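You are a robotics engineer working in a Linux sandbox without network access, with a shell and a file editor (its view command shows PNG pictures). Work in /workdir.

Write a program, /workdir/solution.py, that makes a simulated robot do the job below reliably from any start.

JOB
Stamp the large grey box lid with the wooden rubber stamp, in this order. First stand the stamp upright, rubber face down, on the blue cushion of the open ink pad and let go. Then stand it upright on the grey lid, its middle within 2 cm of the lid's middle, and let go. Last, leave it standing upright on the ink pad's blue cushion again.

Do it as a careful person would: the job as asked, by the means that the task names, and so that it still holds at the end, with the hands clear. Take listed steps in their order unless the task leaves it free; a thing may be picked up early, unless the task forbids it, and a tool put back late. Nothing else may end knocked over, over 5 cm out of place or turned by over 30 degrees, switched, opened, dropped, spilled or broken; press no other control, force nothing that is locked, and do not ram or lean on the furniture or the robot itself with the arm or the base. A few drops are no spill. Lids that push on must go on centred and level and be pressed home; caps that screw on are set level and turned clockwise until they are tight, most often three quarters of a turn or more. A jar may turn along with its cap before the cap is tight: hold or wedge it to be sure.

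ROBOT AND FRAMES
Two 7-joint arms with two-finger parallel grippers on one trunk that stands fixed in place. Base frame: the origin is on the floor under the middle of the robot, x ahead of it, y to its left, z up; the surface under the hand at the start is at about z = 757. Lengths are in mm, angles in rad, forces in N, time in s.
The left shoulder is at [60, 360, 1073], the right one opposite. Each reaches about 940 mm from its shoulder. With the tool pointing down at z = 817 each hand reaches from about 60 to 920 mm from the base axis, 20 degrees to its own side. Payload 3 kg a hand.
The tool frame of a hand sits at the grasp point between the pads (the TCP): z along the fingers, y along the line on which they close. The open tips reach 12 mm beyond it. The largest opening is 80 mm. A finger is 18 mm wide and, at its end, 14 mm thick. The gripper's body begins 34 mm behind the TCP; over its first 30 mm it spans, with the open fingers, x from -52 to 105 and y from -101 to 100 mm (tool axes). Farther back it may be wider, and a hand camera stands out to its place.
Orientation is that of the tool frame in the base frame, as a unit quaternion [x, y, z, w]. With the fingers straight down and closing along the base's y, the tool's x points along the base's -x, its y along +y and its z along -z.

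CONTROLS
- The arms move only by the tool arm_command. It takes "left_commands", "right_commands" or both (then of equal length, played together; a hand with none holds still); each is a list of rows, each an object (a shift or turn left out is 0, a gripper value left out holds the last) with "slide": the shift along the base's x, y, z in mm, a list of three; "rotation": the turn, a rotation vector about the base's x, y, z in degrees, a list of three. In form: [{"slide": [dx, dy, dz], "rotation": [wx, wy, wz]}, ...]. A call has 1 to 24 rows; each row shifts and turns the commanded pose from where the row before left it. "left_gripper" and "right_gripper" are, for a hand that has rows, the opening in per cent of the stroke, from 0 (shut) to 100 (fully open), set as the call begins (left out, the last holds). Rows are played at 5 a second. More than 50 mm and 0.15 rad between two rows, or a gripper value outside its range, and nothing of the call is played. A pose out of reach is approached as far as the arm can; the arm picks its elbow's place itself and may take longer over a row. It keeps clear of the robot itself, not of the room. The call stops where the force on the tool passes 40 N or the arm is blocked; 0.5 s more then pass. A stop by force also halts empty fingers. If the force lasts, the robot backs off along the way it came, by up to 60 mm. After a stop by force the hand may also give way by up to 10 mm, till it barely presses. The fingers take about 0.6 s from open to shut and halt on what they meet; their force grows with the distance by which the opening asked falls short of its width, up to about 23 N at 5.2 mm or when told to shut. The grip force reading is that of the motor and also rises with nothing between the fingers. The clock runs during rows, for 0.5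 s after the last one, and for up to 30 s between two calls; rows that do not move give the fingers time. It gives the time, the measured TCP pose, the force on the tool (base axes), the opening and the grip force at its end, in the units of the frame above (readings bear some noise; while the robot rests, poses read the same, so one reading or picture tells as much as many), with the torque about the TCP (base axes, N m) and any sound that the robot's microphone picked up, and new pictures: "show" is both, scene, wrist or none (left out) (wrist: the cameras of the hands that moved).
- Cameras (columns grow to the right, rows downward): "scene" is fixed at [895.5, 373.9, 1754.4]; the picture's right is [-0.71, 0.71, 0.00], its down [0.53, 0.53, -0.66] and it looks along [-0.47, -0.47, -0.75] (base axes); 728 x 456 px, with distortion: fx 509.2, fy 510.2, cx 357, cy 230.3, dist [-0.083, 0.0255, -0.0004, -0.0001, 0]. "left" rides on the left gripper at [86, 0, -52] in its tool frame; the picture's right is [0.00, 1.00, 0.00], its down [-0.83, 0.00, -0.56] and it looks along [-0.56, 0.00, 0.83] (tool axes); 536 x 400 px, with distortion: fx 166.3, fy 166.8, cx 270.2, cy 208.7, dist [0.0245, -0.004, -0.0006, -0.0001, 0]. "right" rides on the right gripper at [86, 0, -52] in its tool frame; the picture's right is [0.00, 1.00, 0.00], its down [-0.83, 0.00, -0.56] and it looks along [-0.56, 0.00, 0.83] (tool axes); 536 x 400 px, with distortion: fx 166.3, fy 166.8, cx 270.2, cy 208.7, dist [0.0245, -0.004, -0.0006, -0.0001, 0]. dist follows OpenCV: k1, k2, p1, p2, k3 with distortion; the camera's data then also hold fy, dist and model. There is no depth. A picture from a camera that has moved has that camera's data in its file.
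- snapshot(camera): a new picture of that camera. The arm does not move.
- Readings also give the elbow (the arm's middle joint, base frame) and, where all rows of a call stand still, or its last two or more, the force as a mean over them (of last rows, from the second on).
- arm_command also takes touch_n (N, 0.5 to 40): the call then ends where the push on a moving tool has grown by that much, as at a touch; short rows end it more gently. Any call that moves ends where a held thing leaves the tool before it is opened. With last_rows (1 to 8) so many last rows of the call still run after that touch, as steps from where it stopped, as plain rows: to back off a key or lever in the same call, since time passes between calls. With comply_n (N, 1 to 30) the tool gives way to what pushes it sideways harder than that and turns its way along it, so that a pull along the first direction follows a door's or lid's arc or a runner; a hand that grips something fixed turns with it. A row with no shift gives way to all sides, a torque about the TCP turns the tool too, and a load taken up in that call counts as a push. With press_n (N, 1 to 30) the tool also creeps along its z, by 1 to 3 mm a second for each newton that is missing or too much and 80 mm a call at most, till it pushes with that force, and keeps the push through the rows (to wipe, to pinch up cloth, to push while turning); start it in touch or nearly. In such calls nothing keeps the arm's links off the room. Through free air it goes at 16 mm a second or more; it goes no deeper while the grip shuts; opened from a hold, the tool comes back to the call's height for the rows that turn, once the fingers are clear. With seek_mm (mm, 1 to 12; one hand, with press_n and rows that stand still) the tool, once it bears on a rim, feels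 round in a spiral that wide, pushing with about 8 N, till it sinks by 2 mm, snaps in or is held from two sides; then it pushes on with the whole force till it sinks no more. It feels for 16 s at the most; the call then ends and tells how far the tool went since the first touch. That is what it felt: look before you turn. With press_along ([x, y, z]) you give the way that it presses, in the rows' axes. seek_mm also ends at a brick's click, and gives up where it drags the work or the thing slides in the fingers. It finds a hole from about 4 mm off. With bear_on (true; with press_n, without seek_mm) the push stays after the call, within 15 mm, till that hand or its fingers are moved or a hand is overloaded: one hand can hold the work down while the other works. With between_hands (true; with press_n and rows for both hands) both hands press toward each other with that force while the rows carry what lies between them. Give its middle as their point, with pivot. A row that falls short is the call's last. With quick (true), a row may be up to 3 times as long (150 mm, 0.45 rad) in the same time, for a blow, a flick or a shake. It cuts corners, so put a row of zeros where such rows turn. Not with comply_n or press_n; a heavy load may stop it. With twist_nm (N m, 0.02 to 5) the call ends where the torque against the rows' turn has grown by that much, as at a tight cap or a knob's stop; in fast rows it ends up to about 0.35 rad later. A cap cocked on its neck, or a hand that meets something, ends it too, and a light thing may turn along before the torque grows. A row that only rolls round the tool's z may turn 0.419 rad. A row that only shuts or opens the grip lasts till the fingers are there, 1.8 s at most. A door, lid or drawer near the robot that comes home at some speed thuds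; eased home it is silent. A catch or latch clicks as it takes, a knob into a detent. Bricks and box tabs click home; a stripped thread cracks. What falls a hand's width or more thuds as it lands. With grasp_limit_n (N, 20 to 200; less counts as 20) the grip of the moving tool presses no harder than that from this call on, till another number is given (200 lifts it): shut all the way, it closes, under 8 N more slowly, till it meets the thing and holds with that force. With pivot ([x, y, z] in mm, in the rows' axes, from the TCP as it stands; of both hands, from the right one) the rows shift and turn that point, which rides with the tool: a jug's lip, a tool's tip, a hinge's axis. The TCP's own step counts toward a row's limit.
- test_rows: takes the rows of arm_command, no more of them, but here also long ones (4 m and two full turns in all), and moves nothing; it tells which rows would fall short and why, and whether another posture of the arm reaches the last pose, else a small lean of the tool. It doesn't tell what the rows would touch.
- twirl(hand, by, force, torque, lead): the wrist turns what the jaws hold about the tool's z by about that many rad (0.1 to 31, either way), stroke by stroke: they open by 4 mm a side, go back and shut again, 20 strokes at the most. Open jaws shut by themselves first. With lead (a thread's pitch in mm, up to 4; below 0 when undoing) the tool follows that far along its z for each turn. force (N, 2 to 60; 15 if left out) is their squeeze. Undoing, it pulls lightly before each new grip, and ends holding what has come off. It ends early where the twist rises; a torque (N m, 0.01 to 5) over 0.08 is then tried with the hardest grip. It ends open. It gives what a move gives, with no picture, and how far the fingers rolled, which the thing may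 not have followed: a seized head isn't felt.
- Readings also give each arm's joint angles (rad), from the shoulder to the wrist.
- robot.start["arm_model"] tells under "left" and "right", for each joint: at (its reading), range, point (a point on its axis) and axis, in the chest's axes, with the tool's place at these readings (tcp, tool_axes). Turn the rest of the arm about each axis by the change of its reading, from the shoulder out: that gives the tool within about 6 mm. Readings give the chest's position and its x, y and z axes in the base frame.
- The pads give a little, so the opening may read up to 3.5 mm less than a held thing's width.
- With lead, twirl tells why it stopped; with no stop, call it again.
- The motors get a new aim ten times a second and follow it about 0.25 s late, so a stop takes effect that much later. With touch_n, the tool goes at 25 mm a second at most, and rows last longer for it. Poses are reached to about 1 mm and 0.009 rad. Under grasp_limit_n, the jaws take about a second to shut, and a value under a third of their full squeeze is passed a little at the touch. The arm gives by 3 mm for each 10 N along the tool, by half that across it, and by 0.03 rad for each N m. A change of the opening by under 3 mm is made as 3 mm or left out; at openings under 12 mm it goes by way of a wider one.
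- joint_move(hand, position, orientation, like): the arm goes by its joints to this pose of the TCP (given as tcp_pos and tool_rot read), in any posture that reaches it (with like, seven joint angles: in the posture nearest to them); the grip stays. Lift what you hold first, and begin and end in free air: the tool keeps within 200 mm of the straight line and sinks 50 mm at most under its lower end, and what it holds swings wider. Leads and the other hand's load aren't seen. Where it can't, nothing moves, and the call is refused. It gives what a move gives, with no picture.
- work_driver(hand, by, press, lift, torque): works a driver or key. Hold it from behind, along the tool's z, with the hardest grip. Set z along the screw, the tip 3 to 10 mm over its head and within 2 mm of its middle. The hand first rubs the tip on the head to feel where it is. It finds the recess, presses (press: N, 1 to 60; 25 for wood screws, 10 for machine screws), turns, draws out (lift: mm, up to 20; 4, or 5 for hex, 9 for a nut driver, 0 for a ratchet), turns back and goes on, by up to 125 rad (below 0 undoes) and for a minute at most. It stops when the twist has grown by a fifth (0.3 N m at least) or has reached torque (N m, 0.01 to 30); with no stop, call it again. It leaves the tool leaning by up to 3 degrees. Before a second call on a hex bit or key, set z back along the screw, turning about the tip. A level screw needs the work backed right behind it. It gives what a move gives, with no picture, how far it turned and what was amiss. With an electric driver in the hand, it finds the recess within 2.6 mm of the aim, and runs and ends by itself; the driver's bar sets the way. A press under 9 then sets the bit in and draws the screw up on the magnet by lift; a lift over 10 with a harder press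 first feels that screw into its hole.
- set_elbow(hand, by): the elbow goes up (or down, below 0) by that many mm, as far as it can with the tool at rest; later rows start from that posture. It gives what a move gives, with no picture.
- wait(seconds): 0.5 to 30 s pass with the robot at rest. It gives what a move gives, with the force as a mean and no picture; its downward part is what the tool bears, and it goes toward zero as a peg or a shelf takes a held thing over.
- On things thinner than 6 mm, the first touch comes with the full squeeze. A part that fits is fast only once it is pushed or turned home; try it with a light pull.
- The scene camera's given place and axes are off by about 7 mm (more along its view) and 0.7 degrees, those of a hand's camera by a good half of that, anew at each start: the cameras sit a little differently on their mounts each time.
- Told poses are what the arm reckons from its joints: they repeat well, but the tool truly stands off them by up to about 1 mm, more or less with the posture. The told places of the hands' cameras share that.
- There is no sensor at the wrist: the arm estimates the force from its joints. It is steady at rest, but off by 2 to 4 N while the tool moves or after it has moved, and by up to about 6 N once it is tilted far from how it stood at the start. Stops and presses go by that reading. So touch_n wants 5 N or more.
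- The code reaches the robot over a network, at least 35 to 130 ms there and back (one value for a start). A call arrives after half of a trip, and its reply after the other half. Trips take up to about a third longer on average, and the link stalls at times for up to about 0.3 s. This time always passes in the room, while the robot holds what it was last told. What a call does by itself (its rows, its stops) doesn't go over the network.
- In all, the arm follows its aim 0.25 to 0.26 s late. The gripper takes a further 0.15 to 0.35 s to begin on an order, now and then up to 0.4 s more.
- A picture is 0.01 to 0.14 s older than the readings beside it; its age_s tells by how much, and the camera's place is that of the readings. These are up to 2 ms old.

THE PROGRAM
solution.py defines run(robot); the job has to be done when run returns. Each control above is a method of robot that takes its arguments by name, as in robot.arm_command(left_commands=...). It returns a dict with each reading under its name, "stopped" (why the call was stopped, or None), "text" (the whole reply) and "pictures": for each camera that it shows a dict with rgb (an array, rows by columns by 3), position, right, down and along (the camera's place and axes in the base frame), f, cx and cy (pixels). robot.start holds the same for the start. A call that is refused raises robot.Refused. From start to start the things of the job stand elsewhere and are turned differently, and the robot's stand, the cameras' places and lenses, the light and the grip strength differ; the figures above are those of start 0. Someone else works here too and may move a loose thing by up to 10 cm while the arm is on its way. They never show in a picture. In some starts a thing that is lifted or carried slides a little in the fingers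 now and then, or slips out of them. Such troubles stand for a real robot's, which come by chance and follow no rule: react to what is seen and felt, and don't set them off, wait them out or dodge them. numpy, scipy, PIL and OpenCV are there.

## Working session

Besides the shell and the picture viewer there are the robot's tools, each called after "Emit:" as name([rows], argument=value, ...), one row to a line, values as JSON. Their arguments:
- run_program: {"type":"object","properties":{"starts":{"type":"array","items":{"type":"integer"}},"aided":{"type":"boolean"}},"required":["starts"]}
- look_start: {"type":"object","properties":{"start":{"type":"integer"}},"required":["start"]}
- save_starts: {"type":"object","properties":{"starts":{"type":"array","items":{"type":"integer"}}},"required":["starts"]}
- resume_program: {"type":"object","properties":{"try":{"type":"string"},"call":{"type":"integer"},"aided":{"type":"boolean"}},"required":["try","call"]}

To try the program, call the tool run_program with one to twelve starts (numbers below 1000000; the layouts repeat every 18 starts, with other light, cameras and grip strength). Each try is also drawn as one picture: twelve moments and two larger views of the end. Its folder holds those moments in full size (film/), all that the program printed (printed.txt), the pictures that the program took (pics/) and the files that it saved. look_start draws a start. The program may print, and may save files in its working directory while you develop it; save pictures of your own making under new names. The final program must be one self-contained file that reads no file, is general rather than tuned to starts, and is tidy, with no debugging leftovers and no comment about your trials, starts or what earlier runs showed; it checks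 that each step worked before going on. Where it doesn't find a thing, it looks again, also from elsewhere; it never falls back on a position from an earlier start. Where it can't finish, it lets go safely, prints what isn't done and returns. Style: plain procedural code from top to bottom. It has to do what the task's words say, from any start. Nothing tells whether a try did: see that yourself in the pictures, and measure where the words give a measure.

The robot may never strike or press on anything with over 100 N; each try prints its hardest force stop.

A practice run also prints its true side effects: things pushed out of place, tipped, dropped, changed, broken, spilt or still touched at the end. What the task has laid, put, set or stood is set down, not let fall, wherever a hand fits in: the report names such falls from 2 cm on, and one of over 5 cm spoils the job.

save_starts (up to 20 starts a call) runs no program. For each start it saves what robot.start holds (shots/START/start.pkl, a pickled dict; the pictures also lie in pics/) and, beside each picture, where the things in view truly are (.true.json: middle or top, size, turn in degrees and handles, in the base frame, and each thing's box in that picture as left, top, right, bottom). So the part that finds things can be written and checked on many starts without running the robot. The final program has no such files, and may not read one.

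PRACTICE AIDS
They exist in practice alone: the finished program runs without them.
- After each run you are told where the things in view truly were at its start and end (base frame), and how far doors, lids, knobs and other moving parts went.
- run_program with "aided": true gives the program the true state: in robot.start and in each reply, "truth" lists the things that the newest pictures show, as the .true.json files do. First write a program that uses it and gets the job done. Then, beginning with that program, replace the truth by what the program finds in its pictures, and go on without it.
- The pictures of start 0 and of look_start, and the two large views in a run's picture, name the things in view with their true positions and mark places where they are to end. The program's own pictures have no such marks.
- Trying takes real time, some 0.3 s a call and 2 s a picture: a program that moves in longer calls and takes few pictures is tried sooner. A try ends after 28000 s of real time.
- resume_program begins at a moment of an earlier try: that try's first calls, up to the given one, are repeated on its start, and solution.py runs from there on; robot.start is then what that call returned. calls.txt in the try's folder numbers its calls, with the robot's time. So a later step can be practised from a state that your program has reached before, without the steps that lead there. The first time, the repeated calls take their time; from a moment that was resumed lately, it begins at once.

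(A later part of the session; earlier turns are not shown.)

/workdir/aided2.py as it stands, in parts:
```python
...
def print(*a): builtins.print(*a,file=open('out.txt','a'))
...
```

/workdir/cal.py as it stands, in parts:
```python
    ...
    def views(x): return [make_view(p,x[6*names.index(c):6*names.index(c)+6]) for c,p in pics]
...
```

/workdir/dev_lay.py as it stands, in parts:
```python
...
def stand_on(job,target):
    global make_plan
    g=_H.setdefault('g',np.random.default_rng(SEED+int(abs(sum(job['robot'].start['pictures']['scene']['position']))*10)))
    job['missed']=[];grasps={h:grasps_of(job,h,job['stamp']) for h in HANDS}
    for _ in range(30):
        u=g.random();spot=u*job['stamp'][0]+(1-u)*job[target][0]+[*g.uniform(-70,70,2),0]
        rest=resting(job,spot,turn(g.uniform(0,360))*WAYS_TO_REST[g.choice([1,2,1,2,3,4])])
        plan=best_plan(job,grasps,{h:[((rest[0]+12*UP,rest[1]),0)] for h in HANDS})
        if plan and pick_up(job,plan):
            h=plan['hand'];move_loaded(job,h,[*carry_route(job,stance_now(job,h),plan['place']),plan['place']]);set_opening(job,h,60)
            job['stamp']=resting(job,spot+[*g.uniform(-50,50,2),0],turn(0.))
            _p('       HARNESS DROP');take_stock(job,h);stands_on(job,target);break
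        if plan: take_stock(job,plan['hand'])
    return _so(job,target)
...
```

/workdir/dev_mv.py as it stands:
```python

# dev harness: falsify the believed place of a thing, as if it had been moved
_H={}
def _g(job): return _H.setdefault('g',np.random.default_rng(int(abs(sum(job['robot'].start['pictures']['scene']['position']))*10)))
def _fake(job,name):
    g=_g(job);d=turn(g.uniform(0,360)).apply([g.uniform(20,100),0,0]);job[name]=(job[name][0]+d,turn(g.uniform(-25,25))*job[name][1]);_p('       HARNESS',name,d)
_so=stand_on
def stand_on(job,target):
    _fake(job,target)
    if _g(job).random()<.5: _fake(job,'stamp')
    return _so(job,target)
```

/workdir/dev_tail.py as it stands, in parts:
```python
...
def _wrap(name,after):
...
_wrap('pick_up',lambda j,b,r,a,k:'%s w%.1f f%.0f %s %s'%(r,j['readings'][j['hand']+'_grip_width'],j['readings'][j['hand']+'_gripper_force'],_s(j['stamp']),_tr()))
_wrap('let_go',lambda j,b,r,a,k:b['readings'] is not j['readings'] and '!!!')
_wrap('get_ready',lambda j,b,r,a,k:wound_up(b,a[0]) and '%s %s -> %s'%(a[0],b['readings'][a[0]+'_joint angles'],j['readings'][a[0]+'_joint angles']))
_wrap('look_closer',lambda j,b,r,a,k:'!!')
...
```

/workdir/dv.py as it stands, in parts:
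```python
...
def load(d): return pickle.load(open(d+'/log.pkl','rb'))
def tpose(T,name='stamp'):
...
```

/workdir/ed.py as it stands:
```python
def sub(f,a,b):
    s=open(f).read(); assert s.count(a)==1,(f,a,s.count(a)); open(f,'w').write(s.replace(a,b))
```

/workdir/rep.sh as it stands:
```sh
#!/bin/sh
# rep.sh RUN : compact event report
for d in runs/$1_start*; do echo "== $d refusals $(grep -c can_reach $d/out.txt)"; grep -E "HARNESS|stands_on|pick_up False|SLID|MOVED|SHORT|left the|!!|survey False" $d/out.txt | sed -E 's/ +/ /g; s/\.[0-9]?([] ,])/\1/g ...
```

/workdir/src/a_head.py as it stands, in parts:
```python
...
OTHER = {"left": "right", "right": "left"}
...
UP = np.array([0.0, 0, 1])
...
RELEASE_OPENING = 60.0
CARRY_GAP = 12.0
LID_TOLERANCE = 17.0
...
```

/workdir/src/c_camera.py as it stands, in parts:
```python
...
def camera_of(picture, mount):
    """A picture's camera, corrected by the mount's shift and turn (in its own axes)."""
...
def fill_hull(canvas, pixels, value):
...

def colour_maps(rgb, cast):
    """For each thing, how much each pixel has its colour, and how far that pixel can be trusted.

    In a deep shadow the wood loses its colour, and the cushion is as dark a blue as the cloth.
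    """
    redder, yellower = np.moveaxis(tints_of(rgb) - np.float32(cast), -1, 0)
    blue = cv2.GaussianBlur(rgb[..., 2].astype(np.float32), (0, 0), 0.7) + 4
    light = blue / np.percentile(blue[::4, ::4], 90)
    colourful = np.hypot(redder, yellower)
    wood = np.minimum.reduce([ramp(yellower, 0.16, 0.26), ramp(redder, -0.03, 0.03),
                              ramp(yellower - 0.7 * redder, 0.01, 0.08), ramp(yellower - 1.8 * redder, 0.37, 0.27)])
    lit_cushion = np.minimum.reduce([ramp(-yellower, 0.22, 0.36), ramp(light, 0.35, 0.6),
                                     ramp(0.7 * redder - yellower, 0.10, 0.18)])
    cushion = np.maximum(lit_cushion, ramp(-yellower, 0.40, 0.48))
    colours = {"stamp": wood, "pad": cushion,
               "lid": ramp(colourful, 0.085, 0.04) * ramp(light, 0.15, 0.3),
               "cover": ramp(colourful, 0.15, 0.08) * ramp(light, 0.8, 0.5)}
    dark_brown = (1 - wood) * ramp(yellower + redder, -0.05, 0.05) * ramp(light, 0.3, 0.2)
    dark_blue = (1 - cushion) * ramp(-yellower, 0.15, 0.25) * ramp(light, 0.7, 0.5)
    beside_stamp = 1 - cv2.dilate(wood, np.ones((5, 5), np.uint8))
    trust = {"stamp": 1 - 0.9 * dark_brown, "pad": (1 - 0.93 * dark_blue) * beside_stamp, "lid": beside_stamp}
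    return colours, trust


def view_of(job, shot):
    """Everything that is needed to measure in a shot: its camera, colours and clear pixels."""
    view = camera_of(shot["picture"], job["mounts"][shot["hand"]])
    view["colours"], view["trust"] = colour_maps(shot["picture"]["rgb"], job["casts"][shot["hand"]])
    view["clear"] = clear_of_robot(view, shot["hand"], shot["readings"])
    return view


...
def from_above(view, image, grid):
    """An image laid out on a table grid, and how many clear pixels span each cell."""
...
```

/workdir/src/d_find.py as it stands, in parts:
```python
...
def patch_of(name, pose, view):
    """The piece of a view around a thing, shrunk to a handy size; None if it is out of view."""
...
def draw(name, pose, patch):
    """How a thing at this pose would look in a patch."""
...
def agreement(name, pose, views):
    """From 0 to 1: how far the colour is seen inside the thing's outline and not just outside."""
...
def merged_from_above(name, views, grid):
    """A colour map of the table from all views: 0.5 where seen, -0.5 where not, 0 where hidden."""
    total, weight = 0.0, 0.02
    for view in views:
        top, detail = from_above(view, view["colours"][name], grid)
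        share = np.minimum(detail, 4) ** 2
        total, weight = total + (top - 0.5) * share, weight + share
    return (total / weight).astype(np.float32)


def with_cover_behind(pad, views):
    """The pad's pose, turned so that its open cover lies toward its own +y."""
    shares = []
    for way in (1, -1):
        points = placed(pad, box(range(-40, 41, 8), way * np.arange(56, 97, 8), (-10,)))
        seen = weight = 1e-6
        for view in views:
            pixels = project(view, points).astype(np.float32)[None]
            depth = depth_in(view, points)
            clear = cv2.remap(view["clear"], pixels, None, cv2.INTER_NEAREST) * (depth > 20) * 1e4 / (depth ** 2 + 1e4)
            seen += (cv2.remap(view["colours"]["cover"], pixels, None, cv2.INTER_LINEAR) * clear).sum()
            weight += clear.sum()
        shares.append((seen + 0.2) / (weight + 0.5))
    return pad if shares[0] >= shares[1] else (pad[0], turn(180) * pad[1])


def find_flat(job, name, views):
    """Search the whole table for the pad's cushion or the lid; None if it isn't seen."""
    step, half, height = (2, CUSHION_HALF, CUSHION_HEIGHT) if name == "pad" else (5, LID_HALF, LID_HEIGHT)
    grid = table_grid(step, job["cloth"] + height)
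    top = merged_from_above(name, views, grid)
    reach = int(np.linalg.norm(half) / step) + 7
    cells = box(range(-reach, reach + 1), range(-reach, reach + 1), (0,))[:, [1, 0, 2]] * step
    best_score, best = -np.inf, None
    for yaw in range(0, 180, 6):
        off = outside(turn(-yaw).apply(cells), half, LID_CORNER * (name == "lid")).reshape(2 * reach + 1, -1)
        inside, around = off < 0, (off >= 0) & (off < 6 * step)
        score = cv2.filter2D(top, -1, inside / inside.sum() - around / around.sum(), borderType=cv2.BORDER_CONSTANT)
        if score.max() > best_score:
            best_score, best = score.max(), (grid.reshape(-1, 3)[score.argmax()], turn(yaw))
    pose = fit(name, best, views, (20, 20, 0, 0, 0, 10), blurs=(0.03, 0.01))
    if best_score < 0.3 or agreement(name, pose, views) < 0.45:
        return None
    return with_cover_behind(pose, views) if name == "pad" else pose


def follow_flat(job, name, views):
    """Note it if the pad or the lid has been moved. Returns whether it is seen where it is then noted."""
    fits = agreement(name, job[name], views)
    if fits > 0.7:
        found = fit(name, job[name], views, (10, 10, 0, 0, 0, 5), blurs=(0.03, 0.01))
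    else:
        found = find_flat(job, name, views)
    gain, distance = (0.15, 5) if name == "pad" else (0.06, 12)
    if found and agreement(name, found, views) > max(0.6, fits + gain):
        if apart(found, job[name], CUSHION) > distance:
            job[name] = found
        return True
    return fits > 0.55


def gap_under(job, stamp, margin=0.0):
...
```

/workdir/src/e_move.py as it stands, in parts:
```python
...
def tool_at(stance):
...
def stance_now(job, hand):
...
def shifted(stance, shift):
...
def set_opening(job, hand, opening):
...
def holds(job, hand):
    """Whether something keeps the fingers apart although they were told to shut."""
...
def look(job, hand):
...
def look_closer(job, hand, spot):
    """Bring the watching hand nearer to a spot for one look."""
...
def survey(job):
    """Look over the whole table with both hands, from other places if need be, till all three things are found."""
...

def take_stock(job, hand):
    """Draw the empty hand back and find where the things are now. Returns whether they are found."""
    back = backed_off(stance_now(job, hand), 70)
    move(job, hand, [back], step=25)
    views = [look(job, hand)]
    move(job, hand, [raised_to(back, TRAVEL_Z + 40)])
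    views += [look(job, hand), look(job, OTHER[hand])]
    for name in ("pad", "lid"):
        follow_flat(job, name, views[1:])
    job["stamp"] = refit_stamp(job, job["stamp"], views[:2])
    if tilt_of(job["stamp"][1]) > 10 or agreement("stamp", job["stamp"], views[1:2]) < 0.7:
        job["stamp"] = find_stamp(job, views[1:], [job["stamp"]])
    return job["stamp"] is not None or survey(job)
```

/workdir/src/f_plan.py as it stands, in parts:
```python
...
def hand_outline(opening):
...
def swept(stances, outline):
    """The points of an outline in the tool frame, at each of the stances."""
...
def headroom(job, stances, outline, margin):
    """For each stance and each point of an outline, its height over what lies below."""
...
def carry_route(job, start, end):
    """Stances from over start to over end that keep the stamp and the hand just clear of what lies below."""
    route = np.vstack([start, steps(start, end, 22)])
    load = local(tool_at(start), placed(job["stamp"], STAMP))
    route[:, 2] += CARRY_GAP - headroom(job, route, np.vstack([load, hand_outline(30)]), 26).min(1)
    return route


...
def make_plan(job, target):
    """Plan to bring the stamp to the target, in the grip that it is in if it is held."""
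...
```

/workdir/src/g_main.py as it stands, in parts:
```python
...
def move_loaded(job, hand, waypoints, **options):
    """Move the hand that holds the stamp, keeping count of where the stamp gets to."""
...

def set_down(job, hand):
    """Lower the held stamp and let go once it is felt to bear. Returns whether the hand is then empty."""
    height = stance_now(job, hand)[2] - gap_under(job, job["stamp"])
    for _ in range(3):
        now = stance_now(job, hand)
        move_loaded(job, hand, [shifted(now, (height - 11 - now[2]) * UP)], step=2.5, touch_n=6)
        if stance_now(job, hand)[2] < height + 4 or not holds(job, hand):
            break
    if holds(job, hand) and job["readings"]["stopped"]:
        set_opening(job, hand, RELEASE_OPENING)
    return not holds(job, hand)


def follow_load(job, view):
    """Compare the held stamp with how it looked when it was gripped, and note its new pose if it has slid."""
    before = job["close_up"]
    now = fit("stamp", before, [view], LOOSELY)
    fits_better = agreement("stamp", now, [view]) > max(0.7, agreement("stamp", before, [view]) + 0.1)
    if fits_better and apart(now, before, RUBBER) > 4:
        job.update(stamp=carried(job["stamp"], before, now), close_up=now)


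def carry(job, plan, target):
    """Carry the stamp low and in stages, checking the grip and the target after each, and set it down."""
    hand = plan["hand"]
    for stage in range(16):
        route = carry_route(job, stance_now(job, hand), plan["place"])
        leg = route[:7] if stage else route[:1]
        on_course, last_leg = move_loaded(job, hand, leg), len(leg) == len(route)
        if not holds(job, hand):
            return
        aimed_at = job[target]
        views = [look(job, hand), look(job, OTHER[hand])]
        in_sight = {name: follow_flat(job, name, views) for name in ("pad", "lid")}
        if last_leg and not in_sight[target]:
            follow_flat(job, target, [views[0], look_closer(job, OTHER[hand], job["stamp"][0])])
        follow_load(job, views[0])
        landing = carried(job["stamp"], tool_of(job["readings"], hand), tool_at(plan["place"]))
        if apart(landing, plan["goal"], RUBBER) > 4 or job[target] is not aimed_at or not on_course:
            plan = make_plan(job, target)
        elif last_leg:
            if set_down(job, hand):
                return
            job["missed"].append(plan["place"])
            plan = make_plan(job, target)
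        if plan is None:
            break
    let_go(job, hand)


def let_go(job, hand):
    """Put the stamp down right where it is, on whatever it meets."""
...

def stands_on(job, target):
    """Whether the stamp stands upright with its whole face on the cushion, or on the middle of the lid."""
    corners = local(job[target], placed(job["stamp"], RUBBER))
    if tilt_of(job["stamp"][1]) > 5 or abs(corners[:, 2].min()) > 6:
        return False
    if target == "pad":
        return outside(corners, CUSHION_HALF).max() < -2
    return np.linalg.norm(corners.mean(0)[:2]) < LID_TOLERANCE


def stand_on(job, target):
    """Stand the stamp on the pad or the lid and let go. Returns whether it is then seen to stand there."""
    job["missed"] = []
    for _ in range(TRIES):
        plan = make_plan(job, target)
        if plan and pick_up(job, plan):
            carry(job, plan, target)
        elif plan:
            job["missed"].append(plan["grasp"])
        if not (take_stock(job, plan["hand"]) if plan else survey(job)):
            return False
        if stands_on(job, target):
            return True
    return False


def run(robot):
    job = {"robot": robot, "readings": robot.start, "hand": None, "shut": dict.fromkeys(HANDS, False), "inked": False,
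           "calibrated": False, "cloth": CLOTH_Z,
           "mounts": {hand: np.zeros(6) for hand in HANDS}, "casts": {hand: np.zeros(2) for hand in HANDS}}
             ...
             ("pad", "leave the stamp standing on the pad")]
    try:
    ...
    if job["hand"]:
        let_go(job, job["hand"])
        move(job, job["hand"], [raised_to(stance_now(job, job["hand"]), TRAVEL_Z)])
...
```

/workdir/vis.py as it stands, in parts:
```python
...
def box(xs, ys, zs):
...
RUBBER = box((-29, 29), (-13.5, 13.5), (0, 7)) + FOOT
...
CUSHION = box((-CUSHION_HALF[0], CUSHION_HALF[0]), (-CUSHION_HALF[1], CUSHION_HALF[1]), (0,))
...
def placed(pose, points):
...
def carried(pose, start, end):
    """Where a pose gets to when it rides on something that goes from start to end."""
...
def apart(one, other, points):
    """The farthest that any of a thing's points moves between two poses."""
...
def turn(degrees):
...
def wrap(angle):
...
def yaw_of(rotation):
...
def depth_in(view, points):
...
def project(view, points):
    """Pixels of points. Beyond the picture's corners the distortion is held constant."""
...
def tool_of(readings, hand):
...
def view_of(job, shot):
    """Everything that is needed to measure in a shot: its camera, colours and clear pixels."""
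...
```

```bash
cd /workdir && ./rep.sh 016 | sed 's/follow_flat //; s/ t0//g; s/ tNone//'
```

```text
== runs/016_start24 refusals 0
 HARNESS pad [ 77 -25 0 ]
 54 MOVED pad [ 719 -274 774 ] y93 -> [ 638 -247 774 ] y113 TRUE [642, -248, 774] y110 
 63 look_closer !! 
 71 stands_on pad True [ 640 -248 835 ] y-68 TRUE [640, -248, 835] y-68 
 HARNESS lid [ 12 -68 0 ]
 103 MOVED lid [771 147 779 ] y97 -> [757 213 779 ] y85 TRUE [758, 216, 772] y-98 
 118 stands_on lid True [760 213 840 ] y-60 TRUE [760, 215, 840] y-60 
 HARNESS pad [ 45 -11 0 ]
 130 MOVED pad [ 684 -258 774 ] y115 -> [ 640 -253 774 ] y115 TRUE [642, -248, 774] y110 
 139 MOVED pad [ 640 -253 774 ] y115 -> [ 643 -248 774 ] y112 TRUE [642, -248, 774] y110 
 148 stands_on pad True [ 643 -248 835 ] y-70 TRUE [643, -247, 835] y-71 
== runs/016_start25 refusals 0
 HARNESS pad [-46 32 0 ]
 HARNESS stamp [15 65 0 ]
 43 pick_up False w60 f0 [772 -67 820] y-126 TRUE [682, -210, 821] y-90 
 45 MOVED pad [495 -85 773] y40 -> [ 543 -117 773] y22 TRUE [542, -117, 774] y22 
 45 stands_on pad False [ 682 -210 820] y-90 TRUE [682, -210, 821] y-90 
 70 stands_on pad True [ 545 -117 834] y-160 TRUE [544, -117, 835] y-159 
 HARNESS lid [-69 69 0 ]
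 HARNESS stamp [-90 1 0 ]
 88 pick_up False w60 f0 [ 508 -150 842 ] y162 t20 TRUE [544, -117, 835] y-159 
 90 MOVED lid [634 331 778] y60 -> [704 265 778] y79 TRUE [704, 261, 772] y76 
 90 stands_on lid False [ 544 -116 834] y-160 TRUE [544, -117, 835] y-159 
 123 stands_on lid True [705 266 839] y-160 TRUE [705, 266, 840] y-160 
 HARNESS pad [45 28 0 ]
 HARNESS stamp [31 62 0 ]
 128 pick_up False w60 f0 [850 295 844] y170 TRUE [705, 266, 840] y-160 
 131 MOVED pad [588 -89 773] y0 -> [ 539 -126 773] y24 TRUE [542, -117, 774] y22 
 131 stands_on pad False [705 265 839] y19 TRUE [705, 266, 840] y-160 
 150 MOVED pad [ 539 -126 773] y24 -> [ 543 -115 773] y22 TRUE [542, -117, 774] y22 
 161 stands_on pad True [ 543 -117 834] y21 TRUE [543, -117, 835] y-158 
== runs/016_start27 refusals 0
 HARNESS pad [-43 34 0 ]
 HARNESS stamp [-20 -1 0 ]
 43 pick_up False w60 f0 [ 734 -354 821] y-90 TRUE [734, -356, 821] y-90 
 45 MOVED pad [ 596 -196 774] y10 -> [ 639 -231 774] y-4 TRUE [639, -232, 774] y-5 
 45 stands_on pad False [ 734 -355 821] y-90 TRUE [734, -356, 821] y-90 
 69 stands_on pad True [ 640 -230 835] y-4 TRUE [641, -232, 835] y-5 
 HARNESS lid [-55 66 0 ]
 82 MOVED lid [618 134 779] y-17 -> [674 64 779] y4 TRUE [673, 69, 772] y-178 
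 95 stands_on lid True [674 65 840] y-7 TRUE [675, 64, 840] y-7 
 HARNESS pad [-52 29 0 ]
 HARNESS stamp [15 26 0 ]
 102 pick_up False w60 f0 [674 65 840] y-7 TRUE [675, 64, 840] y-7 
 104 stands_on pad False [675 65 840] y-7 TRUE [675, 64, 840] y-7 
 123 MOVED pad [ 587 -202 774] y-3 -> [ 637 -229 774] y-5 TRUE [639, -232, 774] y-5 
 132 stands_on pad True [ 637 -229 835] y-2 TRUE [638, -230, 835] y-4 
== runs/016_start28 refusals 0
 HARNESS pad [33 8 0 ]
 53 MOVED pad [546 -68 773] y-50 -> [513 -78 773] y-35 TRUE [513, -76, 774] y-35 
 62 stands_on pad True [514 -78 834] y-35 TRUE [515, -77, 835] y-35 
 HARNESS lid [ 7 97 0 ]
 88 MOVED lid [566 338 778] y-169 -> [559 238 778] y-0 TRUE [560, 241, 772] y177 
 101 stands_on lid True [560 238 839] y-31 TRUE [559, 239, 840] y-31 
 HARNESS pad [-78 -49 0 ]
 HARNESS stamp [-52 -73 0 ]
 109 pick_up False w59 f0 [626 140 839] y-9 TRUE [559, 239, 840] y-31 
 111 MOVED pad [ 434 -128 773] y-54 -> [512 -76 773] y-35 TRUE [513, -76, 774] y-35 
 111 stands_on pad False [559 239 839] y-30 TRUE [559, 239, 840] y-31 
 141 stands_on pad True [513 -76 834] y-35 TRUE [512, -76, 835] y-35 
== runs/016_start29 refusals 0
 HARNESS pad [-10 58 0 ]
 54 MOVED pad [ 532 -312 773] y-119 -> [ 542 -369 773] y-116 TRUE [543, -373, 774] y-116 
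 62 stands_on pad True [ 543 -370 834] y-117 TRUE [543, -371, 835] y-115 
 HARNESS lid [24 89 0 ]
 HARNESS stamp [-28 -69 0 ]
 69 pick_up False w59 f0 [ 612 -560 802] y-143 t59 TRUE [543, -371, 835] y-115 
 71 MOVED lid [539 339 778] y113 -> [515 251 778] y101 TRUE [514, 247, 772] y101 
 71 stands_on lid False [ 543 -370 834] y-115 TRUE [543, -371, 835] y-115 
 104 stands_on lid True [513 252 839] y-100 TRUE [514, 251, 840] y-99 
 HARNESS pad [ 11 -57 0 ]
 HARNESS stamp [ 70 -60 0 ]
 111 pick_up False w60 f0 [640 248 845] y-126 t15 TRUE [514, 251, 840] y-99 
 114 stands_on pad False [513 253 839] y-98 TRUE [514, 251, 840] y-99 
 138 MOVED pad [ 554 -427 773] y-124 -> [ 542 -371 773] y-115 TRUE [543, -373, 774] y-116 
 147 stands_on pad True [ 542 -372 834] y-116 TRUE [543, -373, 835] y-115 
== runs/016_start30 refusals 0
 HARNESS pad [-28 2 0 ]
 53 MOVED pad [ 655 -295 774] y-4 -> [ 682 -296 774] y20 TRUE [684, -299, 774] y19 
 62 stands_on pad True [ 682 -297 835] y18 TRUE [681, -297, 835] y-161 
 HARNESS lid [ 81 -31 0 ]
 HARNESS stamp [-37 86 0 ]
 69 pick_up False w59 f0 [ 752 -154 795] y-53 t89 TRUE [681, -297, 835] y-161 
 72 MOVED lid [682 130 779] y2 -> [599 161 779] y23 TRUE [603, 162, 772] y24 
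 72 stands_on lid False [ 681 -295 835] y-162 TRUE [681, -297, 835] y-161 
 102 stands_on lid True [600 162 840] y-155 TRUE [600, 162, 840] y-155 
 HARNESS pad [60 77 0 ]
 HARNESS stamp [ -9 -25 0 ]
 110 pick_up False w59 f0 [600 162 840] y-154 TRUE [600, 162, 840] y-155 
 112 stands_on pad False [600 163 840] y-154 TRUE [600, 162, 840] y-155 
 134 MOVED pad [ 742 -219 774] y24 -> [ 682 -297 774] y19 TRUE [684, -299, 774] y19 
 143 stands_on pad True [ 681 -297 835] y-160 TRUE [682, -298, 835] y-161 
== runs/016_start33 refusals 0
 HARNESS pad [-32 61 0 ]
 52 MOVED pad [655 -74 774] y-68 -> [ 680 -112 774] y-84 TRUE [683, -111, 774] y-84 
 62 stands_on pad True [ 682 -112 835] y-86 TRUE [683, -114, 835] y-86 
 HARNESS lid [-10 42 0 ]
 86 MOVED lid [673 264 779] y93 -> [680 223 779] y71 TRUE [685, 219, 772] y-112 
 100 stands_on lid True [681 223 840] y-80 TRUE [681, 224, 840] y-81 
 HARNESS pad [-56 54 0 ]
 125 look_closer !! 
 125 MOVED pad [624 -58 774] y-101 -> [ 683 -111 774] y-87 TRUE [683, -111, 774] y-84 
 134 stands_on pad True [ 684 -110 835] y-86 TRUE [684, -111, 835] y-88 
== runs/016_start53 refusals 15
 HARNESS pad [-55 34 0 ]
 HARNESS stamp [35 -0 0 ]
 43 pick_up False w60 f0 [833 -91 821] y-89 TRUE [834, -92, 821] y-90 
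 45 MOVED pad [ 741 -239 774] y-72 -> [ 797 -273 774] y-49 TRUE [797, -274, 774] y-50 
 45 stands_on pad False [834 -91 821] y-89 TRUE [834, -92, 821] y-90 
 70 look_closer !! 
 77 stands_on pad True [ 798 -273 835] y-51 TRUE [798, -274, 835] y-50 
 HARNESS lid [-16 -21 0 ]
 90 MOVED lid [750 204 779] y101 -> [764 222 779] y106 TRUE [765, 224, 772] y-73 
 107 look_closer !! 
 113 stands_on lid True [753 215 840] y-33 TRUE [753, 215, 840] y-34 
 HARNESS pad [-33 -66 0 ]
 149 look_closer !! 
 162 look_closer !! 
 176 look_closer !! 
 176 follow_load SLID [ 755 -340 852] y-55 t7 -> [ 758 -339 850] y-60 t6 TRUE [756, -341, 851] y-56 t7 w27 
 188 look_closer !! 
 201 look_closer !! 
 215 look_closer !! 
 227 look_closer !! 
 242 look_closer !! 
 257 look_closer !! 
 273 look_closer !! 
 280 MOVED pad [ 763 -339 774] y-44 -> [ 798 -272 774] y-49 TRUE [799, -272, 774] y-49 
 280 stands_on pad False [ 695 -328 775] y-97 t89 TRUE [694, -328, 776] y-97 t89 
 298 pick_up False w59 f0 [ 726 -326 775] y-163 t89 TRUE [726, -370, 776] y-97 t89 
 301 stands_on pad False [ 727 -373 775] y-96 t89 TRUE [728, -373, 776] y-97 t89 
 341 MOVED pad [ 798 -272 774] y-49 -> [ 871 -156 774] y-115 TRUE [799, -272, 774] y-49 
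 347 move right at [ 848 -192 836 -4 50 -0] wanted [ 870 -155 836 -23 50 -1] F[-1, 1, 2] SHORT 
 354 look_closer !! 
 368 look_closer !! 
 376 stands_on pad False [ 872 -157 821] y146 t1 TRUE [871, -158, 821] y146 
 394 MOVED pad [ 871 -156 774] y-115 -> [ 908 -108 774] y148 TRUE [799, -273, 774] y-49 
 397 MOVED pad [ 908 -108 774] y148 -> [946 -46 774] y-33 TRUE [799, -273, 774] y-49 
 397 plan_to_rest !! False 
 402 let_go !!! 
 405 stands_on pad False [ 906 -110 821] y150 TRUE [905, -112, 821] y150 
 405 plan_to_rest !! False 
 442 stands_on pad False [ 907 -112 821] y152 TRUE [905, -112, 821] y150 
 479 stands_on pad True [ 799 -271 835] y130 TRUE [798, -271, 835] y129 
```

```bash
cd /workdir && cat > t6.py <<'E'
from dv import *
L=load(sys.argv[1]);ims=[]
for t in sys.argv[2:]:
    h={'l':'left','r':'right'}[t[0]];e=min([e for e in L if e['hand']==h],key=lambda e:abs(e['readings']['clock']-float(t[1:])))
    v=view_of(e['job'],e);im=e['picture']['rgb'][...,::-1].copy();tp=tpose(e['T'],'pad')
    m=(np.dstack([v['clear']*v['trust']['pad']*.4,v['colours']['pad'],v['colours']['cover']*.7])*255).astype(np.uint8)
    cv2.polylines(m,[cv2.convexHull(project(v,placed(tp,CUSHION)).astype(np.int32))],True,(255,255,255))
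    print(t,e['tag'],e['readings']['clock'],'true agr %.2f'%agreement('pad',tp,[v]),e['job']['casts'][h])
    ims.append(cv2.resize(np.vstack([im,m]),None,fx=.85,fy=.85))
cv2.imwrite('pics/t6.png',np.hstack(ims))
E
python3 t6.py runs/016_start53 r146 l143 r341 r394
```

```text
r146 carry 140.4 true agr 0.18 [-0.02  0.01]
l143 look_closer 144.7 true agr 0.88 [-0.03 -0.02]
r341 carry 341.5 true agr 0.01 [-0.02  0.01]
r394 carry 394.7 true agr 0.00 [-0.02  0.01]
```

View /workdir/pics/t6.png

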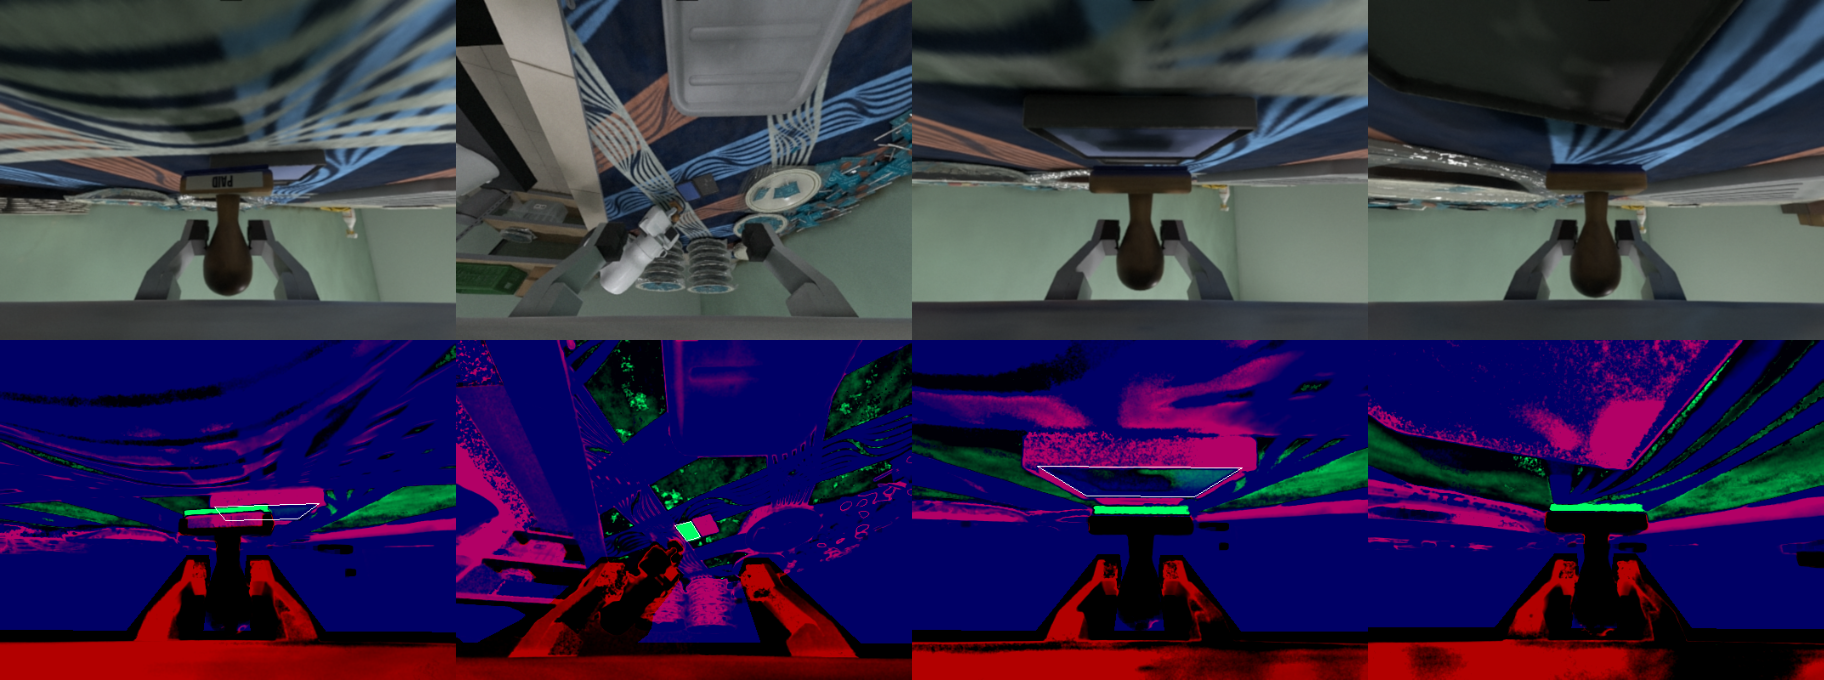

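```bash
cd /workdir && cat > ev6.py <<'E'
from dv import *
# how the cushion/lid colour depends on the steepness of the view
def one(d):
    out=[]
    for e in load(d):
        v=view_of(e['job'],e)
        if e['tag']=='survey': continue
        for name,pts in (('pad',box(range(-40,41,10),range(-20,21,10),(0,))),('lid',box(range(-160,161,40),range(-120,121,40),(0,)))):
            P=placed(tpose(e['T'],name),pts);px=project(v,P).astype(np.float32)[None];ray=v['eye']-P;st=ray[:,2]/np.linalg.norm(ray,axis=1)
            w=cv2.remap(v['clear']*v['trust'][name],px,None,cv2.INTER_NEAREST)[0]*(depth_in(v,P)>20);c=cv2.remap(v['colours'][name],px,None,cv2.INTER_LINEAR)[0]
            if w.sum()>12: out.append((name=='pad',(st*w).sum()/w.sum(),(c*w).sum()/w.sum()))
    return out
R=np.array(sum(Pool(2).map(one,sorted(glob.glob('runs/016_*')+glob.glob('runs/013_*')+glob.glob('runs/010_*'))),[]))
for k in(1,0):
    for lo in np.arange(0,1,.1):
        r=R[(R[:,0]==k)&(R[:,1]>=lo)&(R[:,1]<lo+.1)]
        if len(r): print('pad' if k else 'lid','%.1f'%lo,len(r),np.percentile(r[:,2],[0,5,25,50]))
E
time python3 ev6.py
```

```text
pad 0.0 1 [0. 0. 0. 0.]
pad 0.1 13 [0. 0. 0. 0.]
pad 0.2 172 [0. 0. 0. 0.]
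pad 0.3 274 [0.   0.   0.   0.01]
pad 0.4 138 [0.21 0.36 0.47 0.59]
pad 0.5 114 [0.49 0.56 0.83 0.93]
pad 0.6 84 [0.37 0.54 0.86 0.99]
pad 0.7 97 [0.53 0.63 0.82 0.99]
pad 0.8 175 [0.55 0.73 0.91 0.96]
pad 0.9 151 [0.87 0.91 0.96 0.98]
lid 0.0 41 [0.98 0.99 1.   1.  ]
lid 0.1 41 [0.92 0.99 1.   1.  ]
lid 0.2 83 [0.66 0.71 1.   1.  ]
lid 0.3 241 [0.65 0.96 0.99 1.  ]
lid 0.4 322 [0.79 0.93 1.   1.  ]
lid 0.5 263 [0.91 0.96 1.   1.  ]
lid 0.6 142 [0.91 0.92 0.96 0.98]
lid 0.7 102 [0.96 0.97 0.99 1.  ]
lid 0.8 93 [0.98 1.   1.   1.  ]
lid 0.9 12 [1. 1. 1. 1.]
real	0m11.530s
user	0m19.446s
sys	0m1.102s
```

```bash
cd /workdir && python3 - <<'E'
from ed import sub
sub('src/c_camera.py','''def view_of(job, shot):
    """Everything that is needed to measure in a shot: its camera, colours and clear pixels."""
    view = camera_of(shot["picture"], job["mounts"][shot["hand"]])
    view["colours"], view["trust"] = colour_maps(shot["picture"]["rgb"], job["casts"][shot["hand"]])
''','''def steepness(view):
    """For each pixel, the sine of the angle at which it looks down."""
    columns, rows = np.meshgrid(*map(np.arange, view["size"]))
    rays = np.dstack([columns, rows, np.ones_like(rows)]) @ np.linalg.inv(view["lens"]).T
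    return -(rays @ view["axes"][:, 2]) / np.linalg.norm(rays, axis=-1)


def view_of(job, shot):
    """Everything that is needed to measure in a shot: its camera, colours and clear pixels."""
    view = camera_of(shot["picture"], job["mounts"][shot["hand"]])
    view["colours"], view["trust"] = colour_maps(shot["picture"]["rgb"], job["casts"][shot["hand"]], steepness(view))
''')
sub('src/c_camera.py','def colour_maps(rgb, cast):','def colour_maps(rgb, cast, steep):')
sub('src/c_camera.py','''as dark a blue as the cloth.
''','''as dark a blue as the cloth.
    Seen at a flat angle the cushion shines pale.
''')
sub('src/c_camera.py','''    trust = {"stamp": 1 - 0.9 * dark_brown, "pad": (1 - 0.93 * dark_blue) * beside_stamp, "lid": beside_stamp}
''','''    trust = {"stamp": 1 - 0.9 * dark_brown,
             "pad": beside_stamp * (steep > 0.47) * (1 - 0.93 * dark_blue),
             "lid": beside_stamp * (steep > 0.2)}
''')
sub('src/d_find.py','''        top, detail = from_above(view, view["colours"][name], grid)
        share = np.minimum(detail, 4) ** 2
        total, weight = total + (top - 0.5) * share, weight + share
''','''        top, detail = from_above(view, np.dstack([view["colours"][name], view["trust"][name] > 0]), grid)
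        share = top[..., 1] * np.minimum(detail, 4) ** 2
        total, weight = total + (top[..., 0] - 0.5) * share, weight + share
''')
s=open('src/d_find.py').read()
a=s.index('def with_cover_behind(');b=s.index('def find_flat(')
s=s[:a]+'''def cover_share(pad, views):
    """From 0 to 1: how far the open cover's dark grey is seen on the pad's own +y side."""
    points = placed(pad, box(range(-40, 41, 8), range(56, 97, 8), (-10,)))
    seen, weight = 0.2, 0.5
    for view in views:
        pixels = project(view, points).astype(np.float32)[None]
        depth = depth_in(view, points)
        clear = cv2.remap(view["clear"], pixels, None, cv2.INTER_NEAREST) * (depth > 20) * 1e4 / (depth ** 2 + 1e4)
        seen += (cv2.remap(view["colours"]["cover"], pixels, None, cv2.INTER_LINEAR) * clear).sum()
        weight += clear.sum()
    return seen / weight


'''+s[b:]
open('src/d_find.py','w').write(s)
sub('src/d_find.py','''    return with_cover_behind(pose, views) if name == "pad" else pose
''','''    if name == "pad":
        pose = max(pose, (pose[0], turn(180) * pose[1]), key=lambda pad: cover_share(pad, views))
    return pose
''')
E
./mk.sh dev_tail.py dev_mv.py; cat > ev7.py <<'E'
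from dv import *
def one(d):
    out=[]
    for e in load(d):
        j=e['job']
        if e['tag']=='survey' or e['tag']=='pick_up': continue
        v=view_of(j,e);tp=tpose(e['T'],'pad')
        for blank in(0,1):
            if blank:
                P=placed(tp,CUSHION*1.2)
                if depth_in(v,P).max()<20 or not out or out[-1][:3]!=(d[5:],e['readings']['clock'],e['hand']) or out[-1][4]>40: continue
                m=np.ones(v['clear'].shape,np.uint8);fill_hull(m,project(v,P),0);v['clear']*=m
            p=find_flat(j,'pad',[v])
            if p:
                pa=patch_of('pad',p,v);ins=draw('pad',p,pa)
                P=placed(p,box(range(-45,46,10),range(-25,26,10),(0,)));px=project(v,P).astype(np.float32)[None]
                seen=cv2.remap(v['clear']*v['colours']['pad']*(v['trust']['pad']>0),px,None,cv2.INTER_LINEAR).mean()
                out.append((d[5:],e['readings']['clock'],e['hand'],e['tag'],round(np.linalg.norm(p[0]-tp[0]),1),round(agreement('pad',p,[v]),2),round(cover_share(p,[v]),2),round(float(seen),2),round(abs(wrap(yaw_of(p[1])-yaw_of(tp[1])))),round(agreement('pad',tp,[v]),2)))
    return out
R=sum(Pool(2).map(one,sorted(glob.glob('runs/016_*')+glob.glob('runs/014_*')+glob.glob('runs/010_*'))),[])
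pickle.dump(R,open('/tmp/ev7.pkl','wb'))
A=np.array([r[4:] for r in R])
for nm,m in(('good',A[:,0]<8),('rough',(A[:,0]>=8)&(A[:,0]<40)),('false',A[:,0]>=40)):
    print(nm,m.sum());print(np.percentile(A[m],[0,5,25,50,75,95,100],axis=0).T if m.any() else '')
for r in R:
    if r[4]>=8 and r[5]>.6: print(*r)
E
time timeout 570 python3 ev7.py | head -90
```

```text
good 414
[[  0.3    0.6    1.1    1.8    2.5    4.6    7.3 ]
 [  0.51   0.7    0.86   0.92   0.95   0.97   0.98]
 [  0.02   0.28   0.64   0.84   0.94   0.97   0.99]
 [  0.12   0.38   0.5    0.61   0.92   1.     1.  ]
 [  0.     0.     0.     0.     1.     3.   180.  ]
 [  0.37   0.66   0.81   0.88   0.92   0.96   0.97]]
rough 14
[[  8.     8.26   8.9    9.2   13.22  19.71  26.8 ]
 [  0.46   0.52   0.6    0.63   0.68   0.75   0.8 ]
 [  0.12   0.15   0.36   0.61   0.68   0.82   0.85]
 [  0.2    0.26   0.35   0.54   0.68   0.75   0.76]
 [  0.     0.65   3.25   4.    45.    97.55 106.  ]
 [  0.46   0.49   0.54   0.56   0.65   0.76   0.9 ]]
false 2
[[ 60.2   85.87 188.55 316.9  445.25 547.93 573.6 ]
 [  0.5    0.51   0.54   0.57   0.61   0.64   0.65]
 [  0.06   0.08   0.14   0.23   0.31   0.37   0.39]
 [  0.22   0.22   0.24   0.26   0.27   0.29   0.29]
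 [128.   128.1  128.5  129.   129.5  129.9  130.  ]
 [  0.     0.     0.     0.     0.     0.     0.  ]]
014_start1 196.9 right take_stock 60.2 0.65 0.06 0.22 128 -0.0
014_start12 102.3 right carry 26.8 0.8 0.29 0.34 93 0.68
014_start4 99.2 left look_closer 15.9 0.67 0.19 0.29 55 0.64
014_start4 110.6 left look_closer 14.0 0.67 0.12 0.34 64 0.68
014_start9 87.5 right carry 15.9 0.73 0.16 0.2 106 0.9
016_start24 148.1 right take_stock 8.5 0.64 0.85 0.42 0 0.54
016_start25 110.4 right carry 8.8 0.68 0.71 0.76 3 0.65
016_start25 115.2 right carry 9.2 0.61 0.62 0.68 4 0.55
016_start25 131.1 right take_stock 9.2 0.62 0.62 0.7 4 0.57
016_start25 150.4 right carry 9.4 0.68 0.68 0.75 4 0.65
real	5m14.295s
user	9m32.018s
sys	0m8.234s
```

```bash
cd /workdir && python3 - <<'E'
from ed import sub
sub('src/d_find.py','''    if best_score < 0.3 or agreement(name, pose, views) < 0.45:
        return None
    if name == "pad":
        pose = max(pose, (pose[0], turn(180) * pose[1]), key=lambda pad: cover_share(pad, views))
    return pose
''','''    if name == "pad":
        pose = max(pose, (pose[0], turn(180) * pose[1]), key=lambda pad: cover_share(pad, views))
        if cover_share(pose, views) < 0.3:
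            return None
    return pose if best_score > 0.3 and agreement(name, pose, views) > 0.45 else None
''')
sub('src/d_find.py','max(0.6, fits + gain)','max(0.7, fits + gain)')
sub('src/f_plan.py','''    route[:, 2] += CARRY_GAP - headroom(job, route, np.vstack([load, hand_outline(30)]), 26).min(1)
''','''    over_things = headroom(job, route, np.vstack([load, hand_outline(30)]), 26).min(1)
    over_cloth = swept(route, load)[..., 2].min(1) - job["cloth"]
    route[:, 2] += np.maximum(CARRY_GAP - over_things, CARRY_HEIGHT - over_cloth)
''')
sub('src/a_head.py','CARRY_GAP = 12.0','CARRY_GAP, CARRY_HEIGHT = 12.0, 21.0')
sub('src/e_move.py','def take_stock(job, hand):','def take_stock(job, hand, target):')
sub('src/e_move.py','''    for name in ("pad", "lid"):
        follow_flat(job, name, views[1:])
''','''    in_sight = {name: follow_flat(job, name, views[1:]) for name in ("pad", "lid")}
''')
sub('src/e_move.py','return job["stamp"] is not None or survey(job)','return (in_sight[target] and job["stamp"] is not None) or survey(job)')
s=open('src/g_main.py').read()
a=s.index('def set_down(');b=s.index('def follow_load(')
s=s[:a]+'''def set_down(job, hand):
    """If the hand holds the stamp, lower it till it is felt to bear, and let go."""
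    for _ in range(4):
        if not holds(job, hand):
            break
        depth = max(0, gap_under(job, job["stamp"])) + 11
        move_loaded(job, hand, [shifted(stance_now(job, hand), -depth * UP)], step=2.5, touch_n=6)
        if job["readings"]["stopped"] and gap_under(job, job["stamp"]) < 4:
            break
    if holds(job, hand):
        set_opening(job, hand, RELEASE_OPENING)


'''+s[b:]
a=s.index('def carry(');b=s.index('def stands_on(')
s=s[:a]+'''def carry(job, plan, target):
    """Carry the stamp low and in stages to just over its place, checking the grip and the target after each."""
    hand = plan["hand"]
    for stage in range(20):
        route = carry_route(job, stance_now(job, hand), plan["place"])
        leg = route[:7] if stage else route[:1]
        on_course, last_leg = move_loaded(job, hand, leg), len(leg) == len(route)
        if not holds(job, hand):
            return
        aimed_at, view = job[target], look(job, hand)
        if not follow_flat(job, target, [view, look(job, OTHER[hand])]) and last_leg:
            follow_flat(job, target, [look_closer(job, OTHER[hand], job[target][0])])
            view = look(job, hand)
        follow_load(job, view)
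        landing = carried(job["stamp"], tool_of(job["readings"], hand), tool_at(plan["place"]))
        as_planned = on_course and job[target] is aimed_at and apart(landing, plan["goal"], RUBBER) < 4
        if not holds(job, hand) or (as_planned and last_leg):
            return
        plan = plan if as_planned else make_plan(job, target)
        if plan is None:
            return


'''+s[b:]
open('src/g_main.py','w').write(s)
sub('src/g_main.py','''            carry(job, plan, target)
''','''            carry(job, plan, target)
            set_down(job, plan["hand"])
''')
sub('src/g_main.py','take_stock(job, plan["hand"])','take_stock(job, plan["hand"], target)')
sub('src/g_main.py','let_go(job, job["hand"])','set_down(job, job["hand"])')
sub('dev_tail.py',"_wrap('let_go',lambda j,b,r,a,k:b['readings'] is not j['readings'] and '!!!')\n","")
s=open('dev_lay.py').read().replace("take_stock(job,h)","take_stock(job,h,target)").replace("take_stock(job,plan['hand'])","take_stock(job,plan['hand'],target)");open('dev_lay.py','w').write(s)
E
./mk.sh dev_tail.py; cat > ev8.py <<'E'
from dv import *
def one(d):
    L=load(d);j=dict(L[8]['job']);vs=[view_of(j,e) for e in L[:8]];T=L[7]['T'];row=[d[5:]]
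    for n in('pad','lid'):
        p=find_flat(j,n,vs)
        row.append(p and '%s err %.1f yaw %.0f agr %.2f'%(n,np.linalg.norm(p[0]-tpose(T,n)[0]),wrap((yaw_of(p[1])-T[n]['yaw'])*(1+(n=='lid'))),agreement(n,p,vs))+(' cov %.2f/%.2f'%(cover_share(p,vs),cover_share((p[0],turn(180)*p[1]),vs)) if n=='pad' else ''))
    for i,e in enumerate(L[:-2]):
        if e['tag']=='take_stock' and L[i-1]['tag']!=e['tag']:
            for n in('pad','lid'):
                if np.linalg.norm((tpose(e['T'])[0]-tpose(e['T'],n)[0])[:2])<20:
                    row.append('%s%.2f'%(n[0],agreement(n,e['job'][n],[view_of(e['job'],x) for x in L[i+1:i+3]])))
    return row
for r in Pool(2).map(one,sorted(sum([glob.glob('runs/%s_*'%k) for k in sys.argv[1:]],[]))): print(*r)
E
python3 ev8.py 010 013 016
```

```text
010_start13 pad err 0.7 yaw 0 agr 0.86 cov 0.94/0.03 lid err 1.0 yaw -0 agr 0.89 p0.88 p0.95
010_start14 pad err 0.9 yaw -0 agr 0.93 cov 0.86/0.01 lid err 1.4 yaw 3 agr 0.82 p0.93 l0.83 p0.93
010_start16 pad err 1.5 yaw -0 agr 0.96 cov 0.88/0.02 lid err 2.6 yaw -0 agr 0.87 p0.88 l0.80 p0.93
010_start17 pad err 1.4 yaw 1 agr 0.90 cov 0.96/0.04 lid err 1.9 yaw -2 agr 0.90 p0.93 l0.86 p0.81
010_start19 pad err 0.7 yaw -1 agr 0.95 cov 0.96/0.06 lid err 3.1 yaw 0 agr 0.81 p0.92 l0.85 p0.91
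010_start20 pad err 1.1 yaw 0 agr 0.94 cov 0.79/0.03 lid err 0.6 yaw 0 agr 0.82 p0.93 l0.81 p0.89
010_start21 pad err 1.4 yaw 0 agr 0.88 cov 0.93/0.01 lid err 1.8 yaw -1 agr 0.88 p0.92 l0.83 p0.94
010_start22 pad err 1.7 yaw -0 agr 0.93 cov 0.98/0.01 lid err 2.9 yaw -1 agr 0.86 p0.91 l0.83 p0.88
010_start4 pad err 3.2 yaw 0 agr 0.94 cov 0.96/0.01 lid err 2.4 yaw -2 agr 0.87 p0.64 l0.81 p0.91
010_start8 pad err 2.5 yaw 0 agr 0.96 cov 0.96/0.04 lid err 0.6 yaw -2 agr 0.81 p0.87 l0.83 p0.87
013_start0 pad err 1.2 yaw 1 agr 0.95 cov 0.96/0.04 lid err 1.4 yaw -0 agr 0.86 p0.94 l0.82 p0.92
013_start1 pad err 0.6 yaw -1 agr 0.95 cov 0.96/0.05 lid err 3.0 yaw 0 agr 0.81 p0.87 l0.84 p0.93
013_start10 pad err 0.5 yaw 0 agr 0.94 cov 0.93/0.08 lid err 1.3 yaw -1 agr 0.85 p0.88 l0.81 p0.89
013_start11 pad err 1.3 yaw 0 agr 0.95 cov 0.96/0.01 lid err 1.2 yaw 0 agr 0.82 p0.92 l0.82 p0.92
013_start12 pad err 0.5 yaw 0 agr 0.92 cov 0.72/0.02 lid err 2.7 yaw -1 agr 0.83 p0.93 l0.83 p0.90
013_start15 pad err 0.7 yaw -0 agr 0.89 cov 0.95/0.01 lid err 2.6 yaw 2 agr 0.87 p0.90 l0.88 p0.92
013_start2 pad err 1.9 yaw 0 agr 0.93 cov 0.79/0.03 lid err 0.8 yaw 0 agr 0.80 p0.93 l0.79 p0.88
013_start3 pad err 1.0 yaw 0 agr 0.90 cov 0.94/0.01 lid err 1.5 yaw -1 agr 0.88 p0.93 l0.89 p0.91
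013_start5 pad err 1.3 yaw 1 agr 0.87 cov 0.97/0.15 lid err 2.9 yaw 1 agr 0.86 p0.87 l0.83 p0.88
013_start6 pad err 1.0 yaw -0 agr 0.93 cov 0.73/0.01 lid err 1.6 yaw 3 agr 0.86 p0.88 l0.89 p0.90
013_start7 pad err 0.3 yaw 0 agr 0.94 cov 0.86/0.04 lid err 2.9 yaw 3 agr 0.86 p0.83 l0.88 p0.91
013_start9 pad err 0.4 yaw 0 agr 0.94 cov 0.89/0.01 lid err 2.0 yaw 1 agr 0.82 p0.94 l0.76 p0.92
016_start24 pad err 1.2 yaw 0 agr 0.92 cov 0.71/0.01 lid err 0.9 yaw 3 agr 0.86 p0.78 l0.87 p0.83
016_start25 pad err 0.7 yaw -0 agr 0.93 cov 0.82/0.04 lid err 1.5 yaw 3 agr 0.86 p0.90 p0.85 l0.87 l0.86 p0.91
016_start27 pad err 0.9 yaw 0 agr 0.92 cov 0.86/0.01 lid err 1.6 yaw 1 agr 0.82 p0.93 l0.81 l0.80 p0.83
016_start28 pad err 1.0 yaw 0 agr 0.92 cov 0.92/0.05 lid err 1.2 yaw -1 agr 0.85 p0.90 l0.81 l0.80 p0.88
016_start29 pad err 1.9 yaw 0 agr 0.94 cov 0.96/0.01 lid err 2.8 yaw -1 agr 0.80 p0.92 p0.86 l0.81 l0.81 p0.88
016_start30 pad err 1.0 yaw -0 agr 0.94 cov 0.75/0.04 lid err 1.8 yaw -1 agr 0.83 p0.88 p0.92 l0.84 l0.83 p0.90
016_start33 pad err 0.9 yaw -0 agr 0.88 cov 0.92/0.01 lid err 3.1 yaw 2 agr 0.87 p0.75 l0.84 p0.90
016_start53 pad err 0.9 yaw 0 agr 0.86 cov 0.97/0.04 lid err 2.1 yaw -2 agr 0.90 p0.84 l0.87 p0.95
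```

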